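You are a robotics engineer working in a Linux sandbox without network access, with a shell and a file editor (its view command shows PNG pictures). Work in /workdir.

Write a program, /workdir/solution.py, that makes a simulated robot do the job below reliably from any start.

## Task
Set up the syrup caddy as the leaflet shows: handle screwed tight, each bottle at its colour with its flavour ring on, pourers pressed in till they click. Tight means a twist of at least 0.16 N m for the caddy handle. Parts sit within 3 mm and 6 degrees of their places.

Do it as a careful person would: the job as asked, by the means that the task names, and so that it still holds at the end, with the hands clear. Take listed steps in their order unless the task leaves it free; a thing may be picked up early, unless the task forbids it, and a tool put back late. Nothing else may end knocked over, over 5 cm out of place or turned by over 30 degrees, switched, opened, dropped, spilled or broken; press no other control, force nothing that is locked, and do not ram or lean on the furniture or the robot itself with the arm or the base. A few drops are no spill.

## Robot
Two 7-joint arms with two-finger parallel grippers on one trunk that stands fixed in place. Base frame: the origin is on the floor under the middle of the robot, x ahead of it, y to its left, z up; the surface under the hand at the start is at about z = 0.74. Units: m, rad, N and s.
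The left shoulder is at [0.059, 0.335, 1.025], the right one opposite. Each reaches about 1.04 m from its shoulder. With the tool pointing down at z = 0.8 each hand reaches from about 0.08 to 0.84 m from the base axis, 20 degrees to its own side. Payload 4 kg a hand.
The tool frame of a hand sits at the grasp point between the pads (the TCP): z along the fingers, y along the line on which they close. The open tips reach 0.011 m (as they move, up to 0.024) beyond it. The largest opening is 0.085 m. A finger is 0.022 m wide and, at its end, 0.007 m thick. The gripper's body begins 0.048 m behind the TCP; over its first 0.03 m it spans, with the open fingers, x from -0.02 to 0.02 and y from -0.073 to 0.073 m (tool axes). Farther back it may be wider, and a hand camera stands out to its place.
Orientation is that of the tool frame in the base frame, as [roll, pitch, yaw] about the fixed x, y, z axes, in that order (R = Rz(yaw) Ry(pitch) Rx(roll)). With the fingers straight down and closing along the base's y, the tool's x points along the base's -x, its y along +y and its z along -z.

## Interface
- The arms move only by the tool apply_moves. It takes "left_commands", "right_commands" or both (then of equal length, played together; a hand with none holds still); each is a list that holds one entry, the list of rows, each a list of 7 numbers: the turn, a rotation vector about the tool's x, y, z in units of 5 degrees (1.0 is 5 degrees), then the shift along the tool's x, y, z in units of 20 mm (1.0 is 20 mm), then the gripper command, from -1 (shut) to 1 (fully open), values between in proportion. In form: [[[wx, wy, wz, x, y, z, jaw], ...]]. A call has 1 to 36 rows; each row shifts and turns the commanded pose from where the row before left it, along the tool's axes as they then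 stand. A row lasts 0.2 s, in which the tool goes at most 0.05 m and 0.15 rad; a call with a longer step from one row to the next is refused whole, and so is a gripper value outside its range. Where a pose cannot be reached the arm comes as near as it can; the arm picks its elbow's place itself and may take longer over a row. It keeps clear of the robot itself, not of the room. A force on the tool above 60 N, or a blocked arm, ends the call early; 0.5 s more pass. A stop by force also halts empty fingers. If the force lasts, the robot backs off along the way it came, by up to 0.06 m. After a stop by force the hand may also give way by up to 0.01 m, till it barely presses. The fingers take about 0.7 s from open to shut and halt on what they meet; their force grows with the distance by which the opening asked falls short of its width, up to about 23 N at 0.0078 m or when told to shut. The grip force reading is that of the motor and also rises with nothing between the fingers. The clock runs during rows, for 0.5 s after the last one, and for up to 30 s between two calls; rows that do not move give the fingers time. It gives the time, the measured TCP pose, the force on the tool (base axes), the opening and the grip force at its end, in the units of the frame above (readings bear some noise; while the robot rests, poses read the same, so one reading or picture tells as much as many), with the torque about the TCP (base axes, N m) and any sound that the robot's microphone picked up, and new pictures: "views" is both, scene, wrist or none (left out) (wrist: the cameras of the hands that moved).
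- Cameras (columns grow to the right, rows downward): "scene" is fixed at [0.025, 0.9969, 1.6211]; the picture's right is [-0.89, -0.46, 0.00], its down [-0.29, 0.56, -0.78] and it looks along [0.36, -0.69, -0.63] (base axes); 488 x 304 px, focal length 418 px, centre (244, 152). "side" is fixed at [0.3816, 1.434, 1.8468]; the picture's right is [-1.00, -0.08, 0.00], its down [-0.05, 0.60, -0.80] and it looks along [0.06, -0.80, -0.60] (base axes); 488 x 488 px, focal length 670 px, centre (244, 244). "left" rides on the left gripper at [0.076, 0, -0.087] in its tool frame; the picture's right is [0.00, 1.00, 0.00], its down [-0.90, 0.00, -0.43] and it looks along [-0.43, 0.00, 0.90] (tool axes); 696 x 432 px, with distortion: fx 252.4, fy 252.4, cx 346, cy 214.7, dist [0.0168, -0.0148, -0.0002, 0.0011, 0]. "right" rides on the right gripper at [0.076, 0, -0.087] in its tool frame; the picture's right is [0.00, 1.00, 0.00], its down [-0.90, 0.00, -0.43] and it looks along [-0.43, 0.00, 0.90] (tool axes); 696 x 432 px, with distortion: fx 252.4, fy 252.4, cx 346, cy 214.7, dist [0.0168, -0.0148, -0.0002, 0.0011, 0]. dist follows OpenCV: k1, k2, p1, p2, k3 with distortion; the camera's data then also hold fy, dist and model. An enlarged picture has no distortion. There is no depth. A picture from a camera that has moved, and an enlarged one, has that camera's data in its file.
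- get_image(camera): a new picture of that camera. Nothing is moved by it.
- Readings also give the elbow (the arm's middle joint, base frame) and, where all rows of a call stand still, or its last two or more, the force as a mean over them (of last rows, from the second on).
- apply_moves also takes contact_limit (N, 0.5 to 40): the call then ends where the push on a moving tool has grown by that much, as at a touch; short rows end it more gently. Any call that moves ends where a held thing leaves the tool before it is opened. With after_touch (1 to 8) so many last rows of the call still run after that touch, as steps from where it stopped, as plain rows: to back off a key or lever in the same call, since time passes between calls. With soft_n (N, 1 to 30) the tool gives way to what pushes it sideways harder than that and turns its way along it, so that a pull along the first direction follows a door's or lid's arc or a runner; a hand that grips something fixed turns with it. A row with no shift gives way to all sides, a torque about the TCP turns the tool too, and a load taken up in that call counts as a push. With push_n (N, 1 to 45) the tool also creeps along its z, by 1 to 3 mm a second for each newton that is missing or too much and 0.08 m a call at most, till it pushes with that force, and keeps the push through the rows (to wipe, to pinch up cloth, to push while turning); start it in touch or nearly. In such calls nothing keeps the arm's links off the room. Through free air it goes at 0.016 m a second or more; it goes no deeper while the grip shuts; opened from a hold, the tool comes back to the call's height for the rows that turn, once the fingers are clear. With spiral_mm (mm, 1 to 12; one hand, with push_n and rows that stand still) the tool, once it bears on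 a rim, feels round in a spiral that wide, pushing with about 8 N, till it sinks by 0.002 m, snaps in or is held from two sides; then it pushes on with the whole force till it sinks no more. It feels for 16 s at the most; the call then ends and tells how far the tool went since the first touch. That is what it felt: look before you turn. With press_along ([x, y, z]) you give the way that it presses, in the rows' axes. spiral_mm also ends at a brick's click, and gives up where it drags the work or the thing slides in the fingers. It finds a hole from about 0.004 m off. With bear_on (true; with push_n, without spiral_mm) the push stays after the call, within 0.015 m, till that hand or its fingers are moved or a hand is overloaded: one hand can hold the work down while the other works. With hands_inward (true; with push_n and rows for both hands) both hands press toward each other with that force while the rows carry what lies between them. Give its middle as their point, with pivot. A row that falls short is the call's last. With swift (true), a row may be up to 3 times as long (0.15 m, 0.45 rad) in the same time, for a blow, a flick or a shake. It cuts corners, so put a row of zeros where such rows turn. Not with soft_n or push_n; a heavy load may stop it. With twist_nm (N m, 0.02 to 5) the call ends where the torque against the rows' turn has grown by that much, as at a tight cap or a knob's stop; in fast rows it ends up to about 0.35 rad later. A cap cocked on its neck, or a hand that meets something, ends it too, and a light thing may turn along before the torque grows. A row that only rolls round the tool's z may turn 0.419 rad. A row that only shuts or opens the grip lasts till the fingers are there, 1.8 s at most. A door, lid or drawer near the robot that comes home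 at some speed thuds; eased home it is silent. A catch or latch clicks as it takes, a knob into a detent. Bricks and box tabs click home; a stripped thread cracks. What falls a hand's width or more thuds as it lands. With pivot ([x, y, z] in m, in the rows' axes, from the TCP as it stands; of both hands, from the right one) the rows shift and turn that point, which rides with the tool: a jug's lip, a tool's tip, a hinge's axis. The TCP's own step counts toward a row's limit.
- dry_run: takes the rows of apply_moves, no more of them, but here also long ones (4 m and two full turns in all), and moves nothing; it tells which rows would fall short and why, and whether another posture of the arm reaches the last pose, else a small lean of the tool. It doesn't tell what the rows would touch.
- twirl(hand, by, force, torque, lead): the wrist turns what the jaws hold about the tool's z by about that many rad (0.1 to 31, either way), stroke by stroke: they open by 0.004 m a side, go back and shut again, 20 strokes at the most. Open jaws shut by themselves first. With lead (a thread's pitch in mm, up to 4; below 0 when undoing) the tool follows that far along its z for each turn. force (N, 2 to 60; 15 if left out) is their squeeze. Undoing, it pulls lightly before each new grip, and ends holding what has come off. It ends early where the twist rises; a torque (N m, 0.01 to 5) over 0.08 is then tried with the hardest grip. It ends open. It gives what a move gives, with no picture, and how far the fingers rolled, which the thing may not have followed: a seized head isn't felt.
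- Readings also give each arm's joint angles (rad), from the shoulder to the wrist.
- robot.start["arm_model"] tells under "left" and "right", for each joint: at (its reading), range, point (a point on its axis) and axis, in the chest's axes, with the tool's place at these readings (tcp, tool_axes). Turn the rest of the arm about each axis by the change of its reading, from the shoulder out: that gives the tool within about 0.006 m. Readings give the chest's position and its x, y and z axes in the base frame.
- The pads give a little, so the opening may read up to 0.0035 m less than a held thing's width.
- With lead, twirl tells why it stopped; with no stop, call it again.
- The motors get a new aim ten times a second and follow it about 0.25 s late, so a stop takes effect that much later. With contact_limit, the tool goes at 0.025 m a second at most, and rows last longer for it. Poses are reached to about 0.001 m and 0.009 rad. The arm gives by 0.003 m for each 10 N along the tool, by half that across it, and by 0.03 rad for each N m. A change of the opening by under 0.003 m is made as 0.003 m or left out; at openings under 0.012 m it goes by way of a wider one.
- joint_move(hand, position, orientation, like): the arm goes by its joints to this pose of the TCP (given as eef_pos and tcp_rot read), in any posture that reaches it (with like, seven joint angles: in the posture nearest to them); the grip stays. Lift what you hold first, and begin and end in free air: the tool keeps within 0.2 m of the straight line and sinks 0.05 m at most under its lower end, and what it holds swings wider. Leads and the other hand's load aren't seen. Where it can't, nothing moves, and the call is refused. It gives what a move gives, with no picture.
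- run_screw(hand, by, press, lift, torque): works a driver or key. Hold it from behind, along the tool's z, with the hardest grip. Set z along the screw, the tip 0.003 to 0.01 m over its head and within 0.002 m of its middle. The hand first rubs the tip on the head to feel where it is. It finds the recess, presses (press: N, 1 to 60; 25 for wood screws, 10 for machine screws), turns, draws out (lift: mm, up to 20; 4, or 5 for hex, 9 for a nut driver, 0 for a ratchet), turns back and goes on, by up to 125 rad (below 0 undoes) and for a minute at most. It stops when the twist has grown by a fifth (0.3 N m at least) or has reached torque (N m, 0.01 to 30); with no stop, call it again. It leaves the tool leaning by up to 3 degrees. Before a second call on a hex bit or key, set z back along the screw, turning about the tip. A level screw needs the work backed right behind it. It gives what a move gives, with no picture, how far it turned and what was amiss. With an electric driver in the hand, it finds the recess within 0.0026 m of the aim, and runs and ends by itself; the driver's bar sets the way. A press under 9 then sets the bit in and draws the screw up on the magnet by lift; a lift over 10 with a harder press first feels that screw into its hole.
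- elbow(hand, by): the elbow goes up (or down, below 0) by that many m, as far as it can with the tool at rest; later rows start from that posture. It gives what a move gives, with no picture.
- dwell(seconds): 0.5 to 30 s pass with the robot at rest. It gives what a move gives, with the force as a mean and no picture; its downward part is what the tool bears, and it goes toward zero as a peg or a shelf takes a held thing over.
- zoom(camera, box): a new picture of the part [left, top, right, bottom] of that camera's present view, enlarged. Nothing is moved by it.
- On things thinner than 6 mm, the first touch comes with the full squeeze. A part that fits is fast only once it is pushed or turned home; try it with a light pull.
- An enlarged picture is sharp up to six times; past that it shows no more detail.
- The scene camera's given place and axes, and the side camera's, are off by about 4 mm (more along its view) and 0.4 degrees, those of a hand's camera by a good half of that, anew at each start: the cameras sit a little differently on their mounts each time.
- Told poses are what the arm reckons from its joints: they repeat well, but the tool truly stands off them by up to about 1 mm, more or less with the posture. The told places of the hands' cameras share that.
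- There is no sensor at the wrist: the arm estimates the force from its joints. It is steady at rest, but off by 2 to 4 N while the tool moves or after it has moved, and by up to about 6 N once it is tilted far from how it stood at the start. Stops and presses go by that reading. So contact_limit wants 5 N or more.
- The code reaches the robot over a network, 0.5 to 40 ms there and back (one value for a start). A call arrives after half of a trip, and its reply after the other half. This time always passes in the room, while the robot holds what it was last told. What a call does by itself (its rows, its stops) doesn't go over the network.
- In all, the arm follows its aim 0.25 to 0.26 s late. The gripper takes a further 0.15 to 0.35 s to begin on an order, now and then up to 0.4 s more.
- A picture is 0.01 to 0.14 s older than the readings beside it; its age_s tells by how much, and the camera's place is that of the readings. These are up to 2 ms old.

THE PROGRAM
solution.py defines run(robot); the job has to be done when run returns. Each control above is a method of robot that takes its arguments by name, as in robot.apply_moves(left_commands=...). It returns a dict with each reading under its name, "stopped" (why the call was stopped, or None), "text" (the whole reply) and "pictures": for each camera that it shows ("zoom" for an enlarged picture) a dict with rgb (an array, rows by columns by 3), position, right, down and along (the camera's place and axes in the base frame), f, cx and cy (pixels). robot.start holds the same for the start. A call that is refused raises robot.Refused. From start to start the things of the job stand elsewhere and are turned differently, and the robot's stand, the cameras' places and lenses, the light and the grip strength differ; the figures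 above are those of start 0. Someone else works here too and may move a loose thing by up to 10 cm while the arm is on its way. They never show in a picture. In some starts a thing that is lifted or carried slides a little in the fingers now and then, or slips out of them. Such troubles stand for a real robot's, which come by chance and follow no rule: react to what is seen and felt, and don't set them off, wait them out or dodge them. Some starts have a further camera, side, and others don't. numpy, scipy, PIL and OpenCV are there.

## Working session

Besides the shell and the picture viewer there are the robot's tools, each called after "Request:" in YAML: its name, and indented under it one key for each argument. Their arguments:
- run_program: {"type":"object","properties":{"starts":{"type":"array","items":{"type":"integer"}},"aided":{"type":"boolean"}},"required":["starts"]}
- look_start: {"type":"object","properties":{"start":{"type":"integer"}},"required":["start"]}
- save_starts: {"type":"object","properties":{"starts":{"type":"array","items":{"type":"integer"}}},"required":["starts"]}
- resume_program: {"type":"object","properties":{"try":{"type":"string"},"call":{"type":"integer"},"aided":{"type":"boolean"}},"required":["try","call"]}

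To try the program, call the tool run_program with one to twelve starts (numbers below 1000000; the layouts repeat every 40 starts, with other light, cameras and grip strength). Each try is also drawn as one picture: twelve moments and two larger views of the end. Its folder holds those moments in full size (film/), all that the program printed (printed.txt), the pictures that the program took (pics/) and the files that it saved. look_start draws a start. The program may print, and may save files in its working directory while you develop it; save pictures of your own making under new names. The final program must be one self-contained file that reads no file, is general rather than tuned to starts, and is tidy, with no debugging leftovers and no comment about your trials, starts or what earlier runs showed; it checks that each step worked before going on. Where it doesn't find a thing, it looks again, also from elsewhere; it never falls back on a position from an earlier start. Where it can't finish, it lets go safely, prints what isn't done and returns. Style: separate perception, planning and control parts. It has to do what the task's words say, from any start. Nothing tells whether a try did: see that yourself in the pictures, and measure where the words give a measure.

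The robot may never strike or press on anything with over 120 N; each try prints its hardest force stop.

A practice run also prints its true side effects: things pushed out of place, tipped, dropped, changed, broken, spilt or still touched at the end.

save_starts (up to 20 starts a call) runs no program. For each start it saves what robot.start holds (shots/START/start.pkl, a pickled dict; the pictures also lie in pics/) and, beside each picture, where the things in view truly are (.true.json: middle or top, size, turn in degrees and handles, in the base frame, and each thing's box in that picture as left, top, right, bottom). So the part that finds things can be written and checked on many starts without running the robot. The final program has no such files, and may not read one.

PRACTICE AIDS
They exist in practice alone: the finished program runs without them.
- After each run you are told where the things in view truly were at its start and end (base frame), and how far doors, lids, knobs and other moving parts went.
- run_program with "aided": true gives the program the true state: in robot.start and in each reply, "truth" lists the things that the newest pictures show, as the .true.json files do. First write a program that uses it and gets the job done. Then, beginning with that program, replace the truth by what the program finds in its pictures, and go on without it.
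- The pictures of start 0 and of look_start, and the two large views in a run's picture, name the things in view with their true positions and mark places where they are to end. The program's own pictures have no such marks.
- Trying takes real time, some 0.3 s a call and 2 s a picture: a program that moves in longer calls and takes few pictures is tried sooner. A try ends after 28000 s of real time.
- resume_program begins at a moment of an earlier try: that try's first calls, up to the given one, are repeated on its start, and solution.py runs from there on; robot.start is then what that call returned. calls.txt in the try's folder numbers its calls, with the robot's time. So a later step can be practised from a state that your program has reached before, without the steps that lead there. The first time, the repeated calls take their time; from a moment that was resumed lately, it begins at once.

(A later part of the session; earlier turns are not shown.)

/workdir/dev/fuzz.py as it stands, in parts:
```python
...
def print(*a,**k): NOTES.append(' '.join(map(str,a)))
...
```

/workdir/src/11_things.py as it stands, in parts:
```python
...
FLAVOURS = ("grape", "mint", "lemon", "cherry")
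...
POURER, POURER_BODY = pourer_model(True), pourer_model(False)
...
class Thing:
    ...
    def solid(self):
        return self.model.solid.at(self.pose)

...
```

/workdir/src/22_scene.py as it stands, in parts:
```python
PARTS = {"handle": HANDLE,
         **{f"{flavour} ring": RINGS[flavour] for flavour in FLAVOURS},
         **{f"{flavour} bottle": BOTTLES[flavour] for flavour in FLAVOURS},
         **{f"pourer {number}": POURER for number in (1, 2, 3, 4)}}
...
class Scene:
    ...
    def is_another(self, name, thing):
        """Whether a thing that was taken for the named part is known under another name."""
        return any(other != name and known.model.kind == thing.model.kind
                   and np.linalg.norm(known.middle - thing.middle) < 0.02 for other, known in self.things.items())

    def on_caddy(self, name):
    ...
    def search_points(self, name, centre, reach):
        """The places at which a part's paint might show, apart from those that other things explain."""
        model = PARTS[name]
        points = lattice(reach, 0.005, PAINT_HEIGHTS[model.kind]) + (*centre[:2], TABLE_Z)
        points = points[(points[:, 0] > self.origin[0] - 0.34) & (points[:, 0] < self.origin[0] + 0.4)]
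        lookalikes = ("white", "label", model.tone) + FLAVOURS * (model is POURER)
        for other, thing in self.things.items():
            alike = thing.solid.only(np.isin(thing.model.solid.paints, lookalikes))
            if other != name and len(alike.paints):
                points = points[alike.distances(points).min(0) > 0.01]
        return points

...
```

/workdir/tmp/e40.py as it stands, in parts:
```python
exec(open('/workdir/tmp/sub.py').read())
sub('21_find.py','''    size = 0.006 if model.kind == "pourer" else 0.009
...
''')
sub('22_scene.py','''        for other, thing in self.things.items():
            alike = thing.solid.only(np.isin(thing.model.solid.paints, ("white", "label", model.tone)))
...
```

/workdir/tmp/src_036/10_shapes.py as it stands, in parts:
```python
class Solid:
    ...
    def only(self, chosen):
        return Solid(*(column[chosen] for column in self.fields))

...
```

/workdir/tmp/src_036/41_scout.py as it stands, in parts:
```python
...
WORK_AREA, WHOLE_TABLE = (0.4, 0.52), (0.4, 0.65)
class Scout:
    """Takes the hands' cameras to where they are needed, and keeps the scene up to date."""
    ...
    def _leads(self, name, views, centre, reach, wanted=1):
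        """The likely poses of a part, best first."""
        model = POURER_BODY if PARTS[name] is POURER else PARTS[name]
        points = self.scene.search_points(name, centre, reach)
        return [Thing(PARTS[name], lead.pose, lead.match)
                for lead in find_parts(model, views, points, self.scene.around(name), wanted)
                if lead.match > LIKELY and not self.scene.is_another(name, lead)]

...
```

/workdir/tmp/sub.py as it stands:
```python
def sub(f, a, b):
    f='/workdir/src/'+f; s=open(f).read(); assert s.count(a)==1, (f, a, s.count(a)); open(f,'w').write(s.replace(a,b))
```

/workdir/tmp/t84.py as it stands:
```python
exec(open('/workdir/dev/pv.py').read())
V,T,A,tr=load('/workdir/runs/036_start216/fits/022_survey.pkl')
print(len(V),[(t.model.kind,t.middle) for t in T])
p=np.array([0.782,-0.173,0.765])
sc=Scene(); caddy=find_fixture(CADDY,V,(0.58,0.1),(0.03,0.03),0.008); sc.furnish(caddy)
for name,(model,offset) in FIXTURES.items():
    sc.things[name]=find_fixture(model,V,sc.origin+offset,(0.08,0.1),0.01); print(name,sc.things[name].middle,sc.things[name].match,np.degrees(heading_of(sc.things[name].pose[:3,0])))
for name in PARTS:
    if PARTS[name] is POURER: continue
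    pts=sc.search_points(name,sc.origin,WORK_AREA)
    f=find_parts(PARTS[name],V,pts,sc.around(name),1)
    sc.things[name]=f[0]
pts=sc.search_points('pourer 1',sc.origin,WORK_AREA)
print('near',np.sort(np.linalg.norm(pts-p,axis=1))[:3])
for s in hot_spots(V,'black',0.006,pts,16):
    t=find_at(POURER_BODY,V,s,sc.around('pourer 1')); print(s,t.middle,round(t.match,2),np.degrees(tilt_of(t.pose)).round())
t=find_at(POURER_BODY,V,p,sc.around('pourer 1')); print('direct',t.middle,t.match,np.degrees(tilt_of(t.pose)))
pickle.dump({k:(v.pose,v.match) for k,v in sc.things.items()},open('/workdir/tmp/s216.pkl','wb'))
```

```bash
cd /workdir && export OMP_NUM_THREADS=1 OPENBLAS_NUM_THREADS=1 && cat > tmp/e41.py <<'EOF'
exec(open('/workdir/tmp/sub.py').read())
sub('22_scene.py','''        lookalikes = ("white", "label", model.tone) + FLAVOURS * (model is POURER)
        for other, thing in self.things.items():
            alike = thing.solid.only(np.isin(thing.model.solid.paints, lookalikes))
''','''        for other, thing in self.things.items():
            alike = thing.solid.only(np.isin(thing.model.solid.paints, ("white", "label", model.tone)))
''')
sub('22_scene.py','''        """Whether a thing that was taken for the named part is known under another name."""
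        return any(other != name and known.model.kind == thing.model.kind
                   and np.linalg.norm(known.middle - thing.middle) < 0.02 for other, known in self.things.items())
''','''        """Whether a thing that was taken for the named part is another of its kind, or fits another kind better."""
        others = [known for other, known in self.things.items() if other in PARTS and other != name]
        return any(np.linalg.norm(known.middle - thing.middle) < 0.02 for known in others
                   if known.model.kind == thing.model.kind or known.match > max(thing.match, 0.8))
''')
EOF
python3 tmp/e41.py; awk 'length>120' src/*.py; grep -n "is_another" src/*.py; grep -n "SURE = " src/*.py; sed -n 96,130p src/11_things.py
cat >> tmp/t84.py <<'EOF'
s=Scout(None,sc,None,None)
t0=time.time(); L=s._leads('pourer 1',V,sc.origin,WORK_AREA,4); print([(l.middle,round(l.match,2)) for l in L],time.time()-t0)
EOF
python3 tmp/t84.py | tail -1
```

```text
src/22_scene.py:59:    def is_another(self, name, thing):
src/41_scout.py:66:                if lead.match > LIKELY and not self.scene.is_another(name, lead)]
src/41_scout.py:111:            if found.match > SEEN and not self.scene.is_another(name, found):
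src/41_scout.py:3:LIKELY, GLIMPSED, SEEN, SURE = 0.2, 0.33, 0.42, 0.62
@dataclass(eq=False)
class Thing:
    """A thing on the table, and how well its model matched the pictures (0 to 1)."""

    model: Model
    pose: np.ndarray
    match: float = 0.0

    @property
    def solid(self):
        return self.model.solid.at(self.pose)

    @property
    def middle(self):
        return place(self.pose, self.model.middle)


# Edges of one pad of the open hand in the tool frame: start, end, and the way to the darker side.
PAD_EDGES = [((0.011, 0.0439, -0.0253), (0.011, 0.0439, 0.007), -Y),
             ((0.011, 0.049, -0.0253), (0.011, 0.049, -0.001), Y),
             ((0.011, 0.0439, -0.0263), (0.011, 0.049, -0.0263), -Z),
             ((-0.011, 0.0425, -0.0253), (-0.011, 0.0425, 0.006), X),
             ((-0.006, 0.0425, 0.011), (0.006, 0.0425, 0.011), -Z)]


def tip_depth(opening):
    """How far the finger tips reach beyond the TCP."""
    return np.sqrt(0.05715**2 - (opening / 2 - 0.0053) ** 2) - 0.03238


def gripper_blocks(opening):
    """Pads, finger backs, links and palm, in the tool frame."""
    half, tip = opening / 2, tip_depth(opening)
    blocks = [box((-0.02, 0.02), (-0.04, 0.04), (-0.08, -0.05), "hand", "none")]
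    for side in (-1, 1):
[(array([ 0.7729, -0.2346,  0.7539]), np.float64(0.82)), (array([ 0.599 , -0.3235,  0.7621]), np.float64(0.82)), (array([ 0.7006, -0.1091,  0.7611]), np.float64(0.58)), (array([ 0.7838, -0.1754,  0.7616]), np.float64(0.47))] 7.513334035873413
```

```bash
cd /workdir && python3 - <<'EOF'
exec(open('/workdir/tmp/sub.py').read())
sub('22_scene.py','known.match > max(thing.match, 0.8))','known.match > thing.match + 0.25)')
EOF
dev/build.sh && python3 -c "import ast;ast.parse(open('solution.py').read())" && rm -rf tmp/src_037 && cp -r src tmp/src_037
```

```text
2519 solution.py
```

Request:
run_program:
  starts: [254,256,262,224,225,226,227,228,229,230,231,232]
  aided: true

```text
start 254: the program ran to its end; ended at 1050 s after 452 calls; force stops 0; side effects: none; picture: runs/037_start254/film.png
truly, at the start (base frame, m): grape syrup bottle middle [0.677, 0.124, 0.798], turned -92.0 degrees; grape flavour ring middle [0.41, -0.246, 0.747], turned -124.0 degrees; mint syrup bottle middle [0.431, 0.284, 0.798], turned -14.0 degrees; mint flavour ring middle [0.577, -0.4, 0.756], turned 70.0 degrees; lemon syrup bottle middle [0.633, 0.334, 0.809], turned -90.0 degrees; lemon flavour ring middle [0.552, -0.195, 0.758], turned -34.0 degrees; cherry syrup bottle middle [0.559, 0.172, 0.809], turned 166.0 degrees; cherry flavour ring middle [0.453, -0.362, 0.747], turned -130.0 degrees; caddy handle middle [0.575, 0.268, 0.831], turned -90.0 degrees; pourer middle [0.621, -0.193, 0.787], turned 151.0 degrees; pourer middle [0.64, -0.266, 0.788], turned -94.0 degrees; pourer middle [0.637, -0.32, 0.788], turned -94.0 degrees; pourer middle [0.66, -0.397, 0.787], turned 154.0 degrees; syrup caddy middle [0.53, 0.0,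 0.762], turned -90.0 degrees; pourer board middle [0.584, -0.289, 0.754], turned -94.0 degrees; bottle board middle [0.575, 0.268, 0.752], turned -90.0 degrees
truly, at the end (base frame, m): grape syrup bottle middle [0.537, 0.096, 0.818], turned -96.0 degrees; grape flavour ring middle [0.537, 0.096, 0.85], turned 161.0 degrees; mint syrup bottle middle [0.537, 0.04, 0.818], turned 9.0 degrees; mint flavour ring middle [0.537, 0.039, 0.85], turned 97.0 degrees; lemon syrup bottle middle [0.537, -0.04, 0.818], turned -98.0 degrees; lemon flavour ring middle [0.536, -0.041, 0.85], turned -2.0 degrees; cherry syrup bottle middle [0.537, -0.096, 0.818], turned 171.0 degrees; cherry flavour ring middle [0.537, -0.096, 0.85], turned -90.0 degrees; caddy handle middle [0.537, 0.0, 0.84], turned -135.0 degrees; pourer middle [0.537, 0.04, 0.895], turned -89.0 degrees; pourer middle [0.537, 0.096, 0.895], turned -88.0 degrees; pourer middle [0.537, -0.04, 0.895], turned -89.0 degrees; pourer middle [0.537, -0.096, 0.895], turned -91.0 degrees; pourer board middle [0.584, -0.289, 0.754], turned -94.0 degrees; bottle board middle [0.575, 0.268, 0.752], turned -90.0 degrees; cocktail napkin middle [0.355, 0.648, 0.755], its own corners [[0.332, 0.67, 0.744], [0.321, 0.77, 0.741], [0.344, 0.586, 0.773], [0.437, 0.602, 0.74]], 32% lying open
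Setback: the mint bottle slipped out of the fingers
The caddy is set up.

start 256: the program ran to its end; ended at 1618 s after 671 calls; force stops 0; side effects: none; picture: runs/037_start256/film.png
truly, at the start (base frame, m): grape syrup bottle middle [0.683, 0.294, 0.809], turned 99.0 degrees; grape flavour ring middle [0.552, -0.153, 0.758], turned -110.0 degrees; mint syrup bottle middle [0.47, 0.515, 0.762], turned -138.0 degrees; mint flavour ring middle [0.562, -0.271, 0.758], turned -110.0 degrees; lemon syrup bottle middle [0.687, 0.432, 0.809], turned -84.0 degrees; lemon flavour ring middle [0.618, -0.119, 0.758], turned -110.0 degrees; cherry syrup bottle middle [0.481, 0.339, 0.798], turned -118.0 degrees; cherry flavour ring middle [0.517, -0.212, 0.758], turned 98.0 degrees; caddy handle middle [0.636, 0.36, 0.831], turned -84.0 degrees; pourer middle [0.699, -0.106, 0.776], turned -5.0 degrees; pourer middle [0.783, -0.237, 0.75], turned -126.0 degrees; pourer middle [0.782, -0.173, 0.776], turned -108.0 degrees; pourer middle [0.598, -0.322, 0.776], turned -42.0 degrees; syrup caddy middle [0.58, 0.1, 0.762], turned -90.0 degrees; pourer board middle [0.61, -0.203, 0.754], turned -110.0 degrees; bottle board middle [0.636, 0.36, 0.752], turned -84.0 degrees
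truly, at the end (base frame, m): grape syrup bottle middle [0.587, 0.196, 0.818], turned 104.0 degrees; grape flavour ring middle [0.587, 0.196, 0.85], turned -98.0 degrees; mint syrup bottle middle [0.586, 0.14, 0.818], turned -122.0 degrees; mint flavour ring middle [0.586, 0.141, 0.85], turned -108.0 degrees; lemon syrup bottle middle [0.587, 0.061, 0.818], turned 121.0 degrees; lemon flavour ring middle [0.587, 0.061, 0.85], turned -171.0 degrees; cherry syrup bottle middle [0.588, 0.005, 0.818], turned 161.0 degrees; cherry flavour ring middle [0.587, 0.005, 0.85], turned 74.0 degrees; caddy handle middle [0.587, 0.1, 0.84], turned -134.0 degrees; pourer middle [0.587, 0.061, 0.895], turned -88.0 degrees; pourer middle [0.588, 0.005, 0.895], turned -87.0 degrees; pourer middle [0.587, 0.196, 0.895], turned -87.0 degrees; pourer middle [0.586, 0.14, 0.895], turned -91.0 degrees; bottle board middle [0.636, 0.36, 0.752], turned -84.0 degrees; pourer board middle [0.61, -0.203, 0.754], turned -110.0 degrees
Setback: the grape bottle slipped out of the fingers
Setback: the arm did not arrive: stopped (right hand): the held thing left the tool; the commanded pose is now the measured one
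Setback: the pourer 2 would not go in
The caddy is set up.

start 262: the program ran to its end; ended at 1254 s after 502 calls; force stops 0; side effects: none; picture: runs/037_start262/film.png
truly, at the start (base frame, m): grape syrup bottle middle [0.729, 0.332, 0.809], turned 10.0 degrees; grape flavour ring middle [0.587, -0.053, 0.758], turned -16.0 degrees; mint syrup bottle middle [0.537, 0.503, 0.798], turned -179.0 degrees; mint flavour ring middle [0.637, -0.288, 0.747], turned -134.0 degrees; lemon syrup bottle middle [0.74, 0.5, 0.809], turned -84.0 degrees; lemon flavour ring middle [0.648, -0.038, 0.758], turned -96.0 degrees; cherry syrup bottle middle [0.54, 0.359, 0.798], turned 23.0 degrees; cherry flavour ring middle [0.587, -0.14, 0.758], turned -96.0 degrees; caddy handle middle [0.688, 0.428, 0.831], turned -84.0 degrees; pourer middle [0.705, -0.027, 0.787], turned -162.0 degrees; pourer middle [0.719, -0.1, 0.788], turned -96.0 degrees; pourer middle [0.791, -0.195, 0.752], turned -54.0 degrees; pourer middle [0.808, -0.2, 0.776], turned -179.0 degrees; syrup caddy middle [0.63, 0.15, 0.762], turned -90.0 degrees; pourer board middle [0.662, -0.121, 0.754], turned -96.0 degrees; bottle board middle [0.688, 0.428, 0.752], turned -84.0 degrees
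truly, at the end (base frame, m): grape syrup bottle middle [0.638, 0.246, 0.818], turned 23.0 degrees; grape flavour ring middle [0.638, 0.246, 0.85], turned 31.0 degrees; mint syrup bottle middle [0.637, 0.19, 0.818], turned -91.0 degrees; mint flavour ring middle [0.637, 0.19, 0.85], turned -143.0 degrees; lemon syrup bottle middle [0.637, 0.11, 0.818], turned -153.0 degrees; lemon flavour ring middle [0.637, 0.11, 0.85], turned -63.0 degrees; cherry syrup bottle middle [0.638, 0.053, 0.818], turned -27.0 degrees; cherry flavour ring middle [0.638, 0.053, 0.85], turned -94.0 degrees; caddy handle middle [0.637, 0.15, 0.84], turned -76.0 degrees; pourer middle [0.637, 0.19, 0.895], turned -90.0 degrees; pourer middle [0.637, 0.11, 0.895], turned -90.0 degrees; pourer middle [0.638, 0.053, 0.895], turned -90.0 degrees; pourer middle [0.638, 0.246, 0.895], turned -90.0 degrees; bottle board middle [0.688, 0.428, 0.752], turned -84.0 degrees
The caddy is set up.

start 224: the program ran to its end; ended at 1428 s after 579 calls; force stops 0; side effects: none; picture: runs/037_start224/film.png
truly, at the start (base frame, m): grape syrup bottle middle [0.77, 0.131, 0.798], turned 179.0 degrees; grape flavour ring middle [0.595, -0.231, 0.758], turned -86.0 degrees; mint syrup bottle middle [0.607, 0.482, 0.762], turned 175.0 degrees; mint flavour ring middle [0.665, -0.438, 0.747], turned -163.0 degrees; lemon syrup bottle middle [0.718, 0.368, 0.809], turned -93.0 degrees; lemon flavour ring middle [0.655, -0.21, 0.758], turned -56.0 degrees; cherry syrup bottle middle [0.465, 0.242, 0.762], turned 86.0 degrees; cherry flavour ring middle [0.609, -0.314, 0.758], turned 111.0 degrees; caddy handle middle [0.656, 0.305, 0.831], turned -93.0 degrees; pourer middle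 [0.748, -0.163, 0.787], turned 112.0 degrees; pourer middle [0.831, -0.266, 0.776], turned 92.0 degrees; pourer middle [0.693, -0.411, 0.751], turned 158.0 degrees; pourer middle [0.782, -0.41, 0.776], turned -142.0 degrees; syrup caddy middle [0.63, 0.0, 0.762], turned -90.0 degrees; pourer board middle [0.668, -0.254, 0.754], turned -86.0 degrees; bottle board middle [0.656, 0.305, 0.752], turned -93.0 degrees
truly, at the end (base frame, m): grape syrup bottle middle [0.636, 0.096, 0.818], turned -83.0 degrees; grape flavour ring middle [0.636, 0.096, 0.85], turned 30.0 degrees; mint syrup bottle middle [0.637, 0.041, 0.818], turned 37.0 degrees; mint flavour ring middle [0.637, 0.041, 0.85], turned -95.0 degrees; lemon syrup bottle middle [0.637, -0.04, 0.818], turned -95.0 degrees; lemon flavour ring middle [0.637, -0.04, 0.85], turned -26.0 degrees; cherry syrup bottle middle [0.636, -0.096, 0.818], turned 164.0 degrees; cherry flavour ring middle [0.636, -0.096, 0.85], turned 7.0 degrees; caddy handle middle [0.637, 0.0, 0.84], turned -142.0 degrees; pourer middle [0.637, 0.041, 0.895], turned -90.0 degrees; pourer middle [0.636, 0.096, 0.895], turned -91.0 degrees; pourer middle [0.636, -0.096, 0.895], turned -89.0 degrees; pourer middle [0.637, -0.04, 0.895], turned -90.0 degrees; cocktail napkin middle [0.455, 0.648, 0.755], its own corners [[0.432, 0.67, 0.744], [0.421, 0.77, 0.741], [0.444, 0.586, 0.773], [0.537, 0.602, 0.74]], 32% lying open; bottle board middle [0.656, 0.305, 0.752], turned -93.0 degrees; pourer board middle [0.668, -0.254, 0.754], turned -86.0 degrees
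Setback: the cherry ring is no longer where it was
The caddy is set up.

start 225: the program ran to its end; ended at 1119 s after 469 calls; force stops 0; side effects: none; picture: runs/037_start225/film.png
truly, at the start (base frame, m): grape syrup bottle middle [0.652, 0.293, 0.809], turned -160.0 degrees; grape flavour ring middle [0.491, -0.117, 0.758], turned -23.0 degrees; mint syrup bottle middle [0.522, 0.528, 0.798], turned 30.0 degrees; mint flavour ring middle [0.532, -0.31, 0.747], turned -74.0 degrees; lemon syrup bottle middle [0.618, 0.435, 0.809], turned -92.0 degrees; lemon flavour ring middle [0.579, -0.087, 0.758], turned 89.0 degrees; cherry syrup bottle middle [0.427, 0.331, 0.798], turned 145.0 degrees; cherry flavour ring middle [0.503, -0.195, 0.758], turned -90.0 degrees; caddy handle middle [0.558, 0.371, 0.831], turned -92.0 degrees; pourer middle [0.651, -0.043, 0.776], turned -42.0 degrees; pourer middle [0.63, -0.141, 0.788], turned -90.0 degrees; pourer middle [0.656, -0.202, 0.787], turned -168.0 degrees; pourer middle [0.701, -0.254, 0.776], turned -114.0 degrees; bottle board middle [0.558, 0.371, 0.752], turned -92.0 degrees; syrup caddy middle [0.53, 0.1, 0.762], turned -90.0 degrees; pourer board middle [0.575, -0.168, 0.754], turned -90.0 degrees
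truly, at the end (base frame, m): grape syrup bottle middle [0.537, 0.197, 0.818], turned -175.0 degrees; grape flavour ring middle [0.537, 0.197, 0.85], turned -34.0 degrees; mint syrup bottle middle [0.536, 0.14, 0.818], turned 49.0 degrees; mint flavour ring middle [0.536, 0.14, 0.85], turned -86.0 degrees; lemon syrup bottle middle [0.537, 0.061, 0.818], turned -110.0 degrees; lemon flavour ring middle [0.537, 0.061, 0.85], turned 26.0 degrees; cherry syrup bottle middle [0.537, 0.004, 0.818], turned 102.0 degrees; cherry flavour ring middle [0.536, 0.004, 0.85], turned -101.0 degrees; caddy handle middle [0.537, 0.1, 0.84], turned -140.0 degrees; pourer middle [0.537, 0.061, 0.895], turned -90.0 degrees; pourer middle [0.536, 0.14, 0.895], turned -90.0 degrees; pourer middle [0.537, 0.197, 0.895], turned -91.0 degrees; pourer middle [0.537, 0.004, 0.895], turned -90.0 degrees; bottle board middle [0.558, 0.371, 0.752], turned -92.0 degrees; pourer board middle [0.575, -0.168, 0.754], turned -90.0 degrees; syrup caddy middle [0.53, 0.1, 0.762], turned -90.0 degrees
The caddy is set up.

start 226: the program ran to its end; ended at 1029 s after 438 calls; force stops 0; side effects: none; picture: runs/037_start226/film.png
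truly, at the start (base frame, m): grape syrup bottle middle [0.702, 0.23, 0.809], turned -169.0 degrees; grape flavour ring middle [0.48, -0.156, 0.747], turned -141.0 degrees; mint syrup bottle middle [0.488, 0.402, 0.798], turned 12.0 degrees; mint flavour ring middle [0.624, -0.303, 0.758], turned -77.0 degrees; lemon syrup bottle middle [0.683, 0.384, 0.809], turned -90.0 degrees; lemon flavour ring middle [0.603, -0.137, 0.758], turned -90.0 degrees; cherry syrup bottle middle [0.496, 0.225, 0.798], turned 27.0 degrees; cherry flavour ring middle [0.58, -0.217, 0.758], turned 135.0 degrees; caddy handle middle [0.625, 0.318, 0.831], turned -90.0 degrees; pourer middle [0.658, -0.089, 0.776], turned -31.0 degrees; pourer middle [0.68, -0.191, 0.788], turned -90.0 degrees; pourer middle [0.68, -0.245, 0.788], turned -90.0 degrees; pourer middle [0.694, -0.339, 0.776], turned -120.0 degrees; syrup caddy middle [0.58, 0.05, 0.762], turned -90.0 degrees; pourer board middle [0.625, -0.218, 0.754], turned -90.0 degrees; bottle board middle [0.625, 0.318, 0.752], turned -90.0 degrees
truly, at the end (base frame, m): grape syrup bottle middle [0.587, 0.147, 0.818], turned 174.0 degrees; grape flavour ring middle [0.587, 0.147, 0.85], turned -86.0 degrees; mint syrup bottle middle [0.587, 0.091, 0.818], turned 96.0 degrees; mint flavour ring middle [0.587, 0.091, 0.85], turned -78.0 degrees; lemon syrup bottle middle [0.587, 0.011, 0.818], turned -149.0 degrees; lemon flavour ring middle [0.587, 0.011, 0.85], turned -68.0 degrees; cherry syrup bottle middle [0.587, -0.045, 0.818], turned 54.0 degrees; cherry flavour ring middle [0.587, -0.045, 0.85], turned 124.0 degrees; caddy handle middle [0.587, 0.051, 0.84], turned -140.0 degrees; pourer middle [0.587, 0.091, 0.895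], turned -89.0 degrees; pourer middle [0.587, 0.147, 0.895], turned -89.0 degrees; pourer middle [0.587, 0.011, 0.895], turned -89.0 degrees; pourer middle [0.587, -0.045, 0.895], turned -90.0 degrees; bottle board middle [0.625, 0.318, 0.752], turned -90.0 degrees; pourer board middle [0.625, -0.218, 0.754], turned -90.0 degrees; cocktail napkin middle [0.405, 0.698, 0.755], its own corners [[0.382, 0.72, 0.744], [0.371, 0.82, 0.741], [0.394, 0.636, 0.773], [0.487, 0.652, 0.74]], 32% lying open
The caddy is set up.

start 227: the program ran to its end; ended at 1364 s after 542 calls; force stops 0; side effects: none; picture: runs/037_start227/film.png
truly, at the start (base frame, m): grape syrup bottle middle [0.652, 0.353, 0.809], turned 67.0 degrees; grape flavour ring middle [0.503, -0.141, 0.758], turned -90.0 degrees; mint syrup bottle middle [0.452, 0.433, 0.798], turned -153.0 degrees; mint flavour ring middle [0.607, -0.328, 0.747], turned 149.0 degrees; lemon syrup bottle middle [0.636, 0.448, 0.809], turned -91.0 degrees; lemon flavour ring middle [0.551, -0.068, 0.758], turned -78.0 degrees; cherry syrup bottle middle [0.428, 0.282, 0.798], turned 37.0 degrees; cherry flavour ring middle [0.481, -0.215, 0.758], turned 56.0 degrees; caddy handle middle [0.577, 0.383, 0.831], turned -91.0 degrees; pourer middle [0.648, -0.053, 0.776], turned -173.0 degrees; pourer middle [0.729, -0.162, 0.776], turned -127.0 degrees; pourer middle [0.719, -0.22, 0.776], turned 142.0 degrees; pourer middle [0.702, -0.275, 0.776], turned 1.0 degrees; pourer board middle [0.575, -0.168, 0.754], turned -90.0 degrees; bottle board middle [0.577, 0.383, 0.752], turned -91.0 degrees; syrup caddy middle [0.53, 0.1, 0.762], turned -90.0 degrees
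truly, at the end (base frame, m): grape syrup bottle middle [0.537, 0.197, 0.818], turned 34.0 degrees; grape flavour ring middle [0.537, 0.197, 0.85], turned -23.0 degrees; mint syrup bottle middle [0.537, 0.141, 0.818], turned -70.0 degrees; mint flavour ring middle [0.537, 0.141, 0.85], turned -166.0 degrees; lemon syrup bottle middle [0.537, 0.06, 0.818], turned -140.0 degrees; lemon flavour ring middle [0.537, 0.06, 0.85], turned -42.0 degrees; cherry syrup bottle middle [0.537, 0.004, 0.818], turned -29.0 degrees; cherry flavour ring middle [0.536, 0.004, 0.85], turned 37.0 degrees; caddy handle middle [0.537, 0.1, 0.84], turned -85.0 degrees; pourer middle [0.537, 0.141, 0.895], turned -90.0 degrees; pourer middle [0.537, 0.004, 0.895], turned -89.0 degrees; pourer middle [0.538, 0.197, 0.895], turned -90.0 degrees; pourer middle [0.537, 0.06, 0.895], turned -91.0 degrees; bottle board middle [0.577, 0.383, 0.752], turned -91.0 degrees; pourer board middle [0.575, -0.168, 0.754], turned -90.0 degrees; syrup caddy middle [0.53, 0.1, 0.762], turned -90.0 degrees
Setback: the cherry ring slipped out of the fingers
The caddy is set up.

start 228: the program ran to its end; ended at 1660 s after 643 calls; force stops 0; side effects: none; picture: runs/037_start228/film.png
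truly, at the start (base frame, m): grape syrup bottle middle [0.722, 0.273, 0.809], turned 144.0 degrees; grape flavour ring middle [0.539, -0.149, 0.747], turned -59.0 degrees; mint syrup bottle middle [0.61, 0.523, 0.798], turned 103.0 degrees; mint flavour ring middle [0.638, -0.307, 0.747], turned 90.0 degrees; lemon syrup bottle middle [0.733, 0.434, 0.809], turned -90.0 degrees; lemon flavour ring middle [0.663, -0.069, 0.758], turned -67.0 degrees; cherry syrup bottle middle [0.515, 0.349, 0.798], turned 157.0 degrees; cherry flavour ring middle [0.603, -0.195, 0.758], turned -90.0 degrees; caddy handle middle [0.675, 0.368, 0.831], turned -90.0 degrees; pourer middle [0.819, -0.075, 0.755], turned 89.0 degrees; pourer middle [0.73, -0.141, 0.788], turned -90.0 degrees; pourer middle [0.835, -0.162, 0.755], turned 101.0 degrees; pourer middle [0.765, -0.255, 0.787], turned -49.0 degrees; pourer board middle [0.675, -0.168, 0.754], turned -90.0 degrees; syrup caddy middle [0.63, 0.1, 0.762], turned -90.0 degrees
truly, at the end (base frame, m): grape syrup bottle middle [0.637, 0.196, 0.818], turned 154.0 degrees; grape flavour ring middle [0.636, 0.196, 0.851], turned -38.0 degrees; mint syrup bottle middle [0.637, 0.14, 0.818], turned 143.0 degrees; mint flavour ring middle [0.637, 0.14, 0.85], turned 78.0 degrees; lemon syrup bottle middle [0.637, 0.061, 0.818], turned -88.0 degrees; lemon flavour ring middle [0.637, 0.061, 0.85], turned -36.0 degrees; cherry syrup bottle middle [0.638, 0.004, 0.818], turned -52.0 degrees; cherry flavour ring middle [0.638, 0.003, 0.85], turned 97.0 degrees; caddy handle middle [0.637, 0.1, 0.84], turned -87.0 degrees; pourer middle [0.637, 0.196, 0.895], turned 21.0 degrees; pourer middle [0.637, 0.14, 0.895], turned -90.0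 degrees; pourer middle [0.638, 0.004, 0.895], turned -91.0 degrees; pourer middle [0.637, 0.061, 0.895], turned -91.0 degrees; bottle board middle [0.675, 0.368, 0.752], turned -90.0 degrees
Setback: the pourer 1 is fast but not in its place
Setback: the pourer 1 was not found
Setback: the pourer 1 was not found
Setback: the pourer 1 is fast but not in its place
Setback: the pourer 1 was not found
Not done: grape pourer

start 229: the program ran to its end; ended at 1385 s after 606 calls; force stops 0; side effects: none; picture: runs/037_start229/film.png
truly, at the start (base frame, m): grape syrup bottle middle [0.625, 0.187, 0.762], turned 1.0 degrees; grape flavour ring middle [0.526, -0.148, 0.758], turned 142.0 degrees; mint syrup bottle middle [0.388, 0.405, 0.762], turned -86.0 degrees; mint flavour ring middle [0.563, -0.245, 0.758], turned -87.0 degrees; lemon syrup bottle middle [0.626, 0.447, 0.809], turned -87.0 degrees; lemon flavour ring middle [0.554, -0.083, 0.758], turned -87.0 degrees; cherry syrup bottle middle [0.409, 0.275, 0.762], turned 94.0 degrees; cherry flavour ring middle [0.478, -0.227, 0.756], turned 30.0 degrees; caddy handle middle [0.571, 0.378, 0.831], turned -87.0 degrees; pourer middle [0.688, -0.071, 0.776], turned -18.0 degrees; pourer middle [0.634, -0.133, 0.788], turned -87.0 degrees; pourer middle [0.734, -0.184, 0.751], turned -29.0 degrees; pourer middle [0.605, -0.328, 0.776], turned 22.0 degrees; pourer board middle [0.581, -0.163, 0.754], turned -87.0 degrees; syrup caddy middle [0.53, 0.1, 0.762], turned -90.0 degrees; bottle board middle [0.571, 0.378, 0.752], turned -87.0 degrees
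truly, at the end (base frame, m): grape syrup bottle middle [0.537, 0.198, 0.818], turned 38.0 degrees; grape flavour ring middle [0.537, 0.198, 0.85], turned 173.0 degrees; mint syrup bottle middle [0.537, 0.141, 0.818], turned -96.0 degrees; mint flavour ring middle [0.537, 0.141, 0.85], turned -51.0 degrees; lemon syrup bottle middle [0.536, 0.061, 0.818], turned -134.0 degrees; lemon flavour ring middle [0.536, 0.061, 0.85], turned -59.0 degrees; cherry syrup bottle middle [0.536, 0.006, 0.818], turned 17.0 degrees; cherry flavour ring middle [0.536, 0.006, 0.85], turned -29.0 degrees; caddy handle middle [0.537, 0.102, 0.84], turned -147.0 degrees; pourer middle [0.537, 0.198, 0.895], turned -90.0 degrees; pourer middle [0.536, 0.061, 0.895], turned -90.0 degrees; pourer middle [0.536, 0.006, 0.895], turned -90.0 degrees; pourer middle [0.537, 0.141, 0.895], turned -91.0 degrees; bottle board middle [0.571, 0.378, 0.752], turned -87.0 degrees; pourer board middle [0.582, -0.163, 0.754], turned -87.0 degrees; syrup caddy middle [0.53, 0.102, 0.762], turned -90.0 degrees
Setback: the mint bottle slipped out of the fingers
Setback: the grape bottle is no longer where it was
The caddy is set up.

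start 230: the program ran to its end; ended at 1185 s after 512 calls; force stops 0; side effects: none; picture: runs/037_start230/film.png
truly, at the start (base frame, m): grape syrup bottle middle [0.687, 0.14, 0.798], turned -176.0 degrees; grape flavour ring middle [0.526, -0.202, 0.758], turned 93.0 degrees; mint syrup bottle middle [0.577, 0.4, 0.809], turned 118.0 degrees; mint flavour ring middle [0.593, -0.347, 0.747], turned -87.0 degrees; lemon syrup bottle middle [0.665, 0.391, 0.809], turned -97.0 degrees; lemon flavour ring middle [0.603, -0.137, 0.758], turned -90.0 degrees; cherry syrup bottle middle [0.41, 0.263, 0.762], turned -99.0 degrees; cherry flavour ring middle [0.539, -0.272, 0.758], turned -29.0 degrees; caddy handle middle [0.6, 0.332, 0.831], turned -97.0 degrees; pourer middle [0.641, -0.053, 0.75], turned -10.0 degrees; pourer middle [0.68, -0.191, 0.788], turned -90.0 degrees; pourer middle [0.762, -0.255, 0.776], turned -168.0 degrees; pourer middle [0.645, -0.349, 0.776], turned -179.0 degrees; syrup caddy middle [0.58, 0.05, 0.762], turned -90.0 degrees; pourer board middle [0.625, -0.218, 0.754], turned -90.0 degrees; bottle board middle [0.6, 0.332, 0.752], turned -97.0 degrees
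truly, at the end (base frame, m): grape syrup bottle middle [0.587, 0.147, 0.818], turned 160.0 degrees; grape flavour ring middle [0.586, 0.147, 0.85], turned 86.0 degrees; mint syrup bottle middle [0.586, 0.09, 0.818], turned 72.0 degrees; mint flavour ring middle [0.586, 0.091, 0.85], turned 163.0 degrees; lemon syrup bottle middle [0.587, 0.011, 0.818], turned -147.0 degrees; lemon flavour ring middle [0.586, 0.01, 0.85], turned -64.0 degrees; cherry syrup bottle middle [0.587, -0.045, 0.818], turned 109.0 degrees; cherry flavour ring middle [0.587, -0.045, 0.85], turned -116.0 degrees; caddy handle middle [0.587, 0.051, 0.84], turned -142.0 degrees; pourer middle [0.587, -0.045, 0.895], turned -90.0 degrees; pourer middle [0.587, 0.011, 0.895], turned -91.0 degrees; pourer middle [0.587, 0.147, 0.895], turned -90.0 degrees; pourer middle [0.586, 0.09, 0.895], turned -90.0 degrees; bottle board middle [0.6, 0.332, 0.752], turned -97.0 degrees; pourer board middle [0.625, -0.218, 0.754], turned -90.0 degrees; cocktail napkin middle [0.405, 0.698, 0.755], its own corners [[0.382, 0.72, 0.744], [0.371, 0.82, 0.741], [0.394, 0.636, 0.773], [0.487, 0.652, 0.74]], 32% lying open
Setback: no way was found to put the pourer 3 in its place
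The caddy is set up.

start 231: the program ran to its end; ended at 1278 s after 497 calls; force stops 0; side effects: none; picture: runs/037_start231/film.png
truly, at the start (base frame, m): grape syrup bottle middle [0.652, 0.241, 0.798], turned -77.0 degrees; grape flavour ring middle [0.451, -0.142, 0.747], turned -163.0 degrees; mint syrup bottle middle [0.466, 0.442, 0.809], turned 156.0 degrees; mint flavour ring middle [0.53, -0.334, 0.747], turned 28.0 degrees; lemon syrup bottle middle [0.603, 0.434, 0.809], turned -83.0 degrees; lemon flavour ring middle [0.529, -0.081, 0.758], turned -15.0 degrees; cherry syrup bottle middle [0.471, 0.294, 0.809], turned -72.0 degrees; cherry flavour ring middle [0.44, -0.216, 0.747], turned -172.0 degrees; caddy handle middle [0.554, 0.361, 0.831], turned -83.0 degrees; pourer middle [0.607, -0.109, 0.787], turned -159.0 degrees; pourer middle [0.685, -0.148, 0.776], turned -92.0 degrees; pourer middle [0.744, -0.24, 0.75], turned -98.0 degrees; pourer middle [0.624, -0.296, 0.776], turned -165.0 degrees; pourer board middle [0.575, -0.168, 0.754], turned -90.0 degrees; syrup caddy middle [0.53, 0.1, 0.762], turned -90.0 degrees; bottle board middle [0.554, 0.361, 0.752], turned -83.0 degrees
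truly, at the end (base frame, m): grape syrup bottle middle [0.538, 0.196, 0.818], turned -94.0 degrees; grape flavour ring middle [0.538, 0.196, 0.85], turned -104.0 degrees; mint syrup bottle middle [0.537, 0.14, 0.818], turned 132.0 degrees; mint flavour ring middle [0.537, 0.14, 0.85], turned 12.0 degrees; lemon syrup bottle middle [0.536, 0.06, 0.818], turned -131.0 degrees; lemon flavour ring middle [0.536, 0.06, 0.85], turned -3.0 degrees; cherry syrup bottle middle [0.537, 0.003, 0.818], turned -99.0 degrees; cherry flavour ring middle [0.537, 0.003, 0.85], turned -166.0 degrees; caddy handle middle [0.537, 0.1, 0.84], turned -83.0 degrees; pourer middle [0.537, 0.14, 0.895], turned -91.0 degrees; pourer middle [0.538, 0.196, 0.895], turned -91.0 degrees; pourer middle [0.537, 0.003, 0.895], turned -90.0 degrees; pourer middle [0.536, 0.06, 0.895], turned -90.0 degrees; bottle board middle [0.554, 0.361, 0.752], turned -83.0 degrees; pourer board middle [0.575, -0.168, 0.754], turned -90.0 degrees; syrup caddy middle [0.53, 0.1, 0.762], turned -90.0 degrees
The caddy is set up.

start 232: the program ran to its end; ended at 1296 s after 548 calls; force stops 0; side effects: none; picture: runs/037_start232/film.png
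truly, at the start (base frame, m): grape syrup bottle middle [0.784, 0.119, 0.762], turned 17.0 degrees; grape flavour ring middle [0.545, -0.253, 0.747], turned -112.0 degrees; mint syrup bottle middle [0.576, 0.403, 0.798], turned -78.0 degrees; mint flavour ring middle [0.677, -0.437, 0.747], turned 56.0 degrees; lemon syrup bottle middle [0.704, 0.354, 0.809], turned -84.0 degrees; lemon flavour ring middle [0.641, -0.198, 0.758], turned -86.0 degrees; cherry syrup bottle middle [0.576, 0.179, 0.809], turned -47.0 degrees; cherry flavour ring middle [0.55, -0.35, 0.747], turned -126.0 degrees; caddy handle middle [0.653, 0.283, 0.831], turned -84.0 degrees; pourer middle [0.724, -0.104, 0.755], turned -171.0 degrees; pourer middle [0.738, -0.23, 0.787], turned -26.0 degrees; pourer middle [0.782, -0.303, 0.776], turned 161.0 degrees; pourer middle [0.765, -0.375, 0.787], turned 148.0 degrees; pourer board middle [0.668, -0.277, 0.754], turned -86.0 degrees; syrup caddy middle [0.63, 0.0, 0.762], turned -90.0 degrees; bottle board middle [0.653, 0.283, 0.752], turned -84.0 degrees
truly, at the end (base frame, m): grape syrup bottle middle [0.638, 0.096, 0.818], turned -11.0 degrees; grape flavour ring middle [0.638, 0.095, 0.85], turned -70.0 degrees; mint syrup bottle middle [0.637, 0.039, 0.818], turned -104.0 degrees; mint flavour ring middle [0.637, 0.039, 0.85], turned 85.0 degrees; lemon syrup bottle middle [0.636, -0.04, 0.818], turned -109.0 degrees; lemon flavour ring middle [0.636, -0.04, 0.85], turned -54.0 degrees; cherry syrup bottle middle [0.635, -0.097, 0.818], turned 68.0 degrees; cherry flavour ring middle [0.635, -0.096, 0.85], turned 23.0 degrees; caddy handle middle [0.637, 0.0, 0.84], turned -121.0 degrees; pourer middle [0.635, -0.097, 0.895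], turned -91.0 degrees; pourer middle [0.637, 0.039, 0.895], turned -91.0 degrees; pourer middle [0.638, 0.096, 0.895], turned -89.0 degrees; pourer middle [0.636, -0.04, 0.895], turned -90.0 degrees; cocktail napkin middle [0.455, 0.648, 0.755], its own corners [[0.432, 0.67, 0.744], [0.421, 0.77, 0.741], [0.444, 0.586, 0.773], [0.537, 0.602, 0.74]], 32% lying open; bottle board middle [0.653, 0.283, 0.752], turned -84.0 degrees; pourer board middle [0.668, -0.277, 0.754], turned -86.0 degrees
Setback: the lemon bottle slipped out of the fingers
Setback: the grape bottle slipped out of the fingers
The caddy is set up.
```

```bash
cd /workdir && grep -n "pourer 1\|TROUBLE" runs/037_start228/log.txt | cut -c1-220 | head -60
```

```text
17:  30.5 #22    = _leads pourer 1 0.83 [ 0.804 -0.075  0.755] t88 ; 0.80 [ 0.729 -0.14   0.774] t1 ; 0.72 [ 0.764 -0.254  0.773] t1 ; 0.67 [ 0.82  -0.166  0.755] t115 (6.5s)
32:    pourer 1 pourer/bla m0.83 [ 0.8178 -0.0752  0.7552] t88 h-0 ERR[-1.2 -0.2  0.2] t90 y179
311: 930.9 #386   = _close_look pourer 1 pourer/bla m0.89 [ 0.8172 -0.0761  0.7557] t91 h-1 ERR[-1.8 -1.1  0.7] t90 y179 (1.2s)
314: 930.9 #386   > pick pourer 1
330: 987.2 #413   = _close_look pourer 1 pourer/bla m0.91 [0.4571 0.1383 0.7546] t90 h-180 ERR[ 1.1  0.3 -0.4] t90 y0 (1.1s)
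332: 987.2 #413   > pick pourer 1
340:1005.9 #422    !! TROUBLE in travel joint_move was refused: it found no way there; nothing moved
342:1005.9 #422    !! TROUBLE in travel joint_move was refused: it found no way there; nothing moved
391:1120.3 #473   = _close_look pourer 1 pourer/bla m0.58 [0.633  0.197  0.8859] t0 h113 ERR[-4.   1.  -9.1] t0 y111 (2.6s)
392:1120.3 #473   !! TROUBLE in _advance the pourer 1 is fast but not in its place
399:1148.5 #479   = _close_look pourer 1 pourer/bla m0.59 [0.6342 0.1955 0.8824] t0 h118 ERR[ -2.8  -0.5 -12.6] t0 y111 (2.4s)
405:1190.0 #489   = _close_look pourer 1 pourer/bla m0.39 [0.6331 0.1943 0.8824] t2 h1 ERR[ -3.9  -1.7 -12.6] t0 y111 (2.1s)
406:1190.0 #489   !! TROUBLE in _advance the pourer 1 was not found
491:1463.3 #596   = _close_look pourer 1 pourer/bla m0.53 [0.636  0.1942 0.8792] t5 h93 ERR[ -1.   -1.8 -15.8] t0 y111 (3.2s)
497:1506.9 #606   = _close_look pourer 1 pourer/bla m0.59 [0.6345 0.1959 0.8825] t0 h118 ERR[ -2.5  -0.1 -12.5] t0 y111 (2.4s)
498:1506.9 #606   !! TROUBLE in _advance the pourer 1 was not found
524:1568.1 #620   = _close_look pourer 1 pourer/bla m0.57 [0.6331 0.1961 0.8837] t0 h118 ERR[ -3.9   0.1 -11.3] t0 y111 (2.4s)
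525:1568.1 #620   !! TROUBLE in _advance the pourer 1 is fast but not in its place
532:1586.8 #626   = _close_look pourer 1 pourer/bla m0.54 [0.6355 0.1929 0.8814] t0 h149 ERR[ -1.5  -3.1 -13.6] t0 y111 (2.4s)
538:1622.9 #636   = _close_look pourer 1 pourer/bla m0.52 [0.6348 0.1934 0.8826] t8 h118 ERR[ -2.2  -2.6 -12.4] t0 y111 (3.3s)
539:1622.9 #636   !! TROUBLE in _advance the pourer 1 was not found
```

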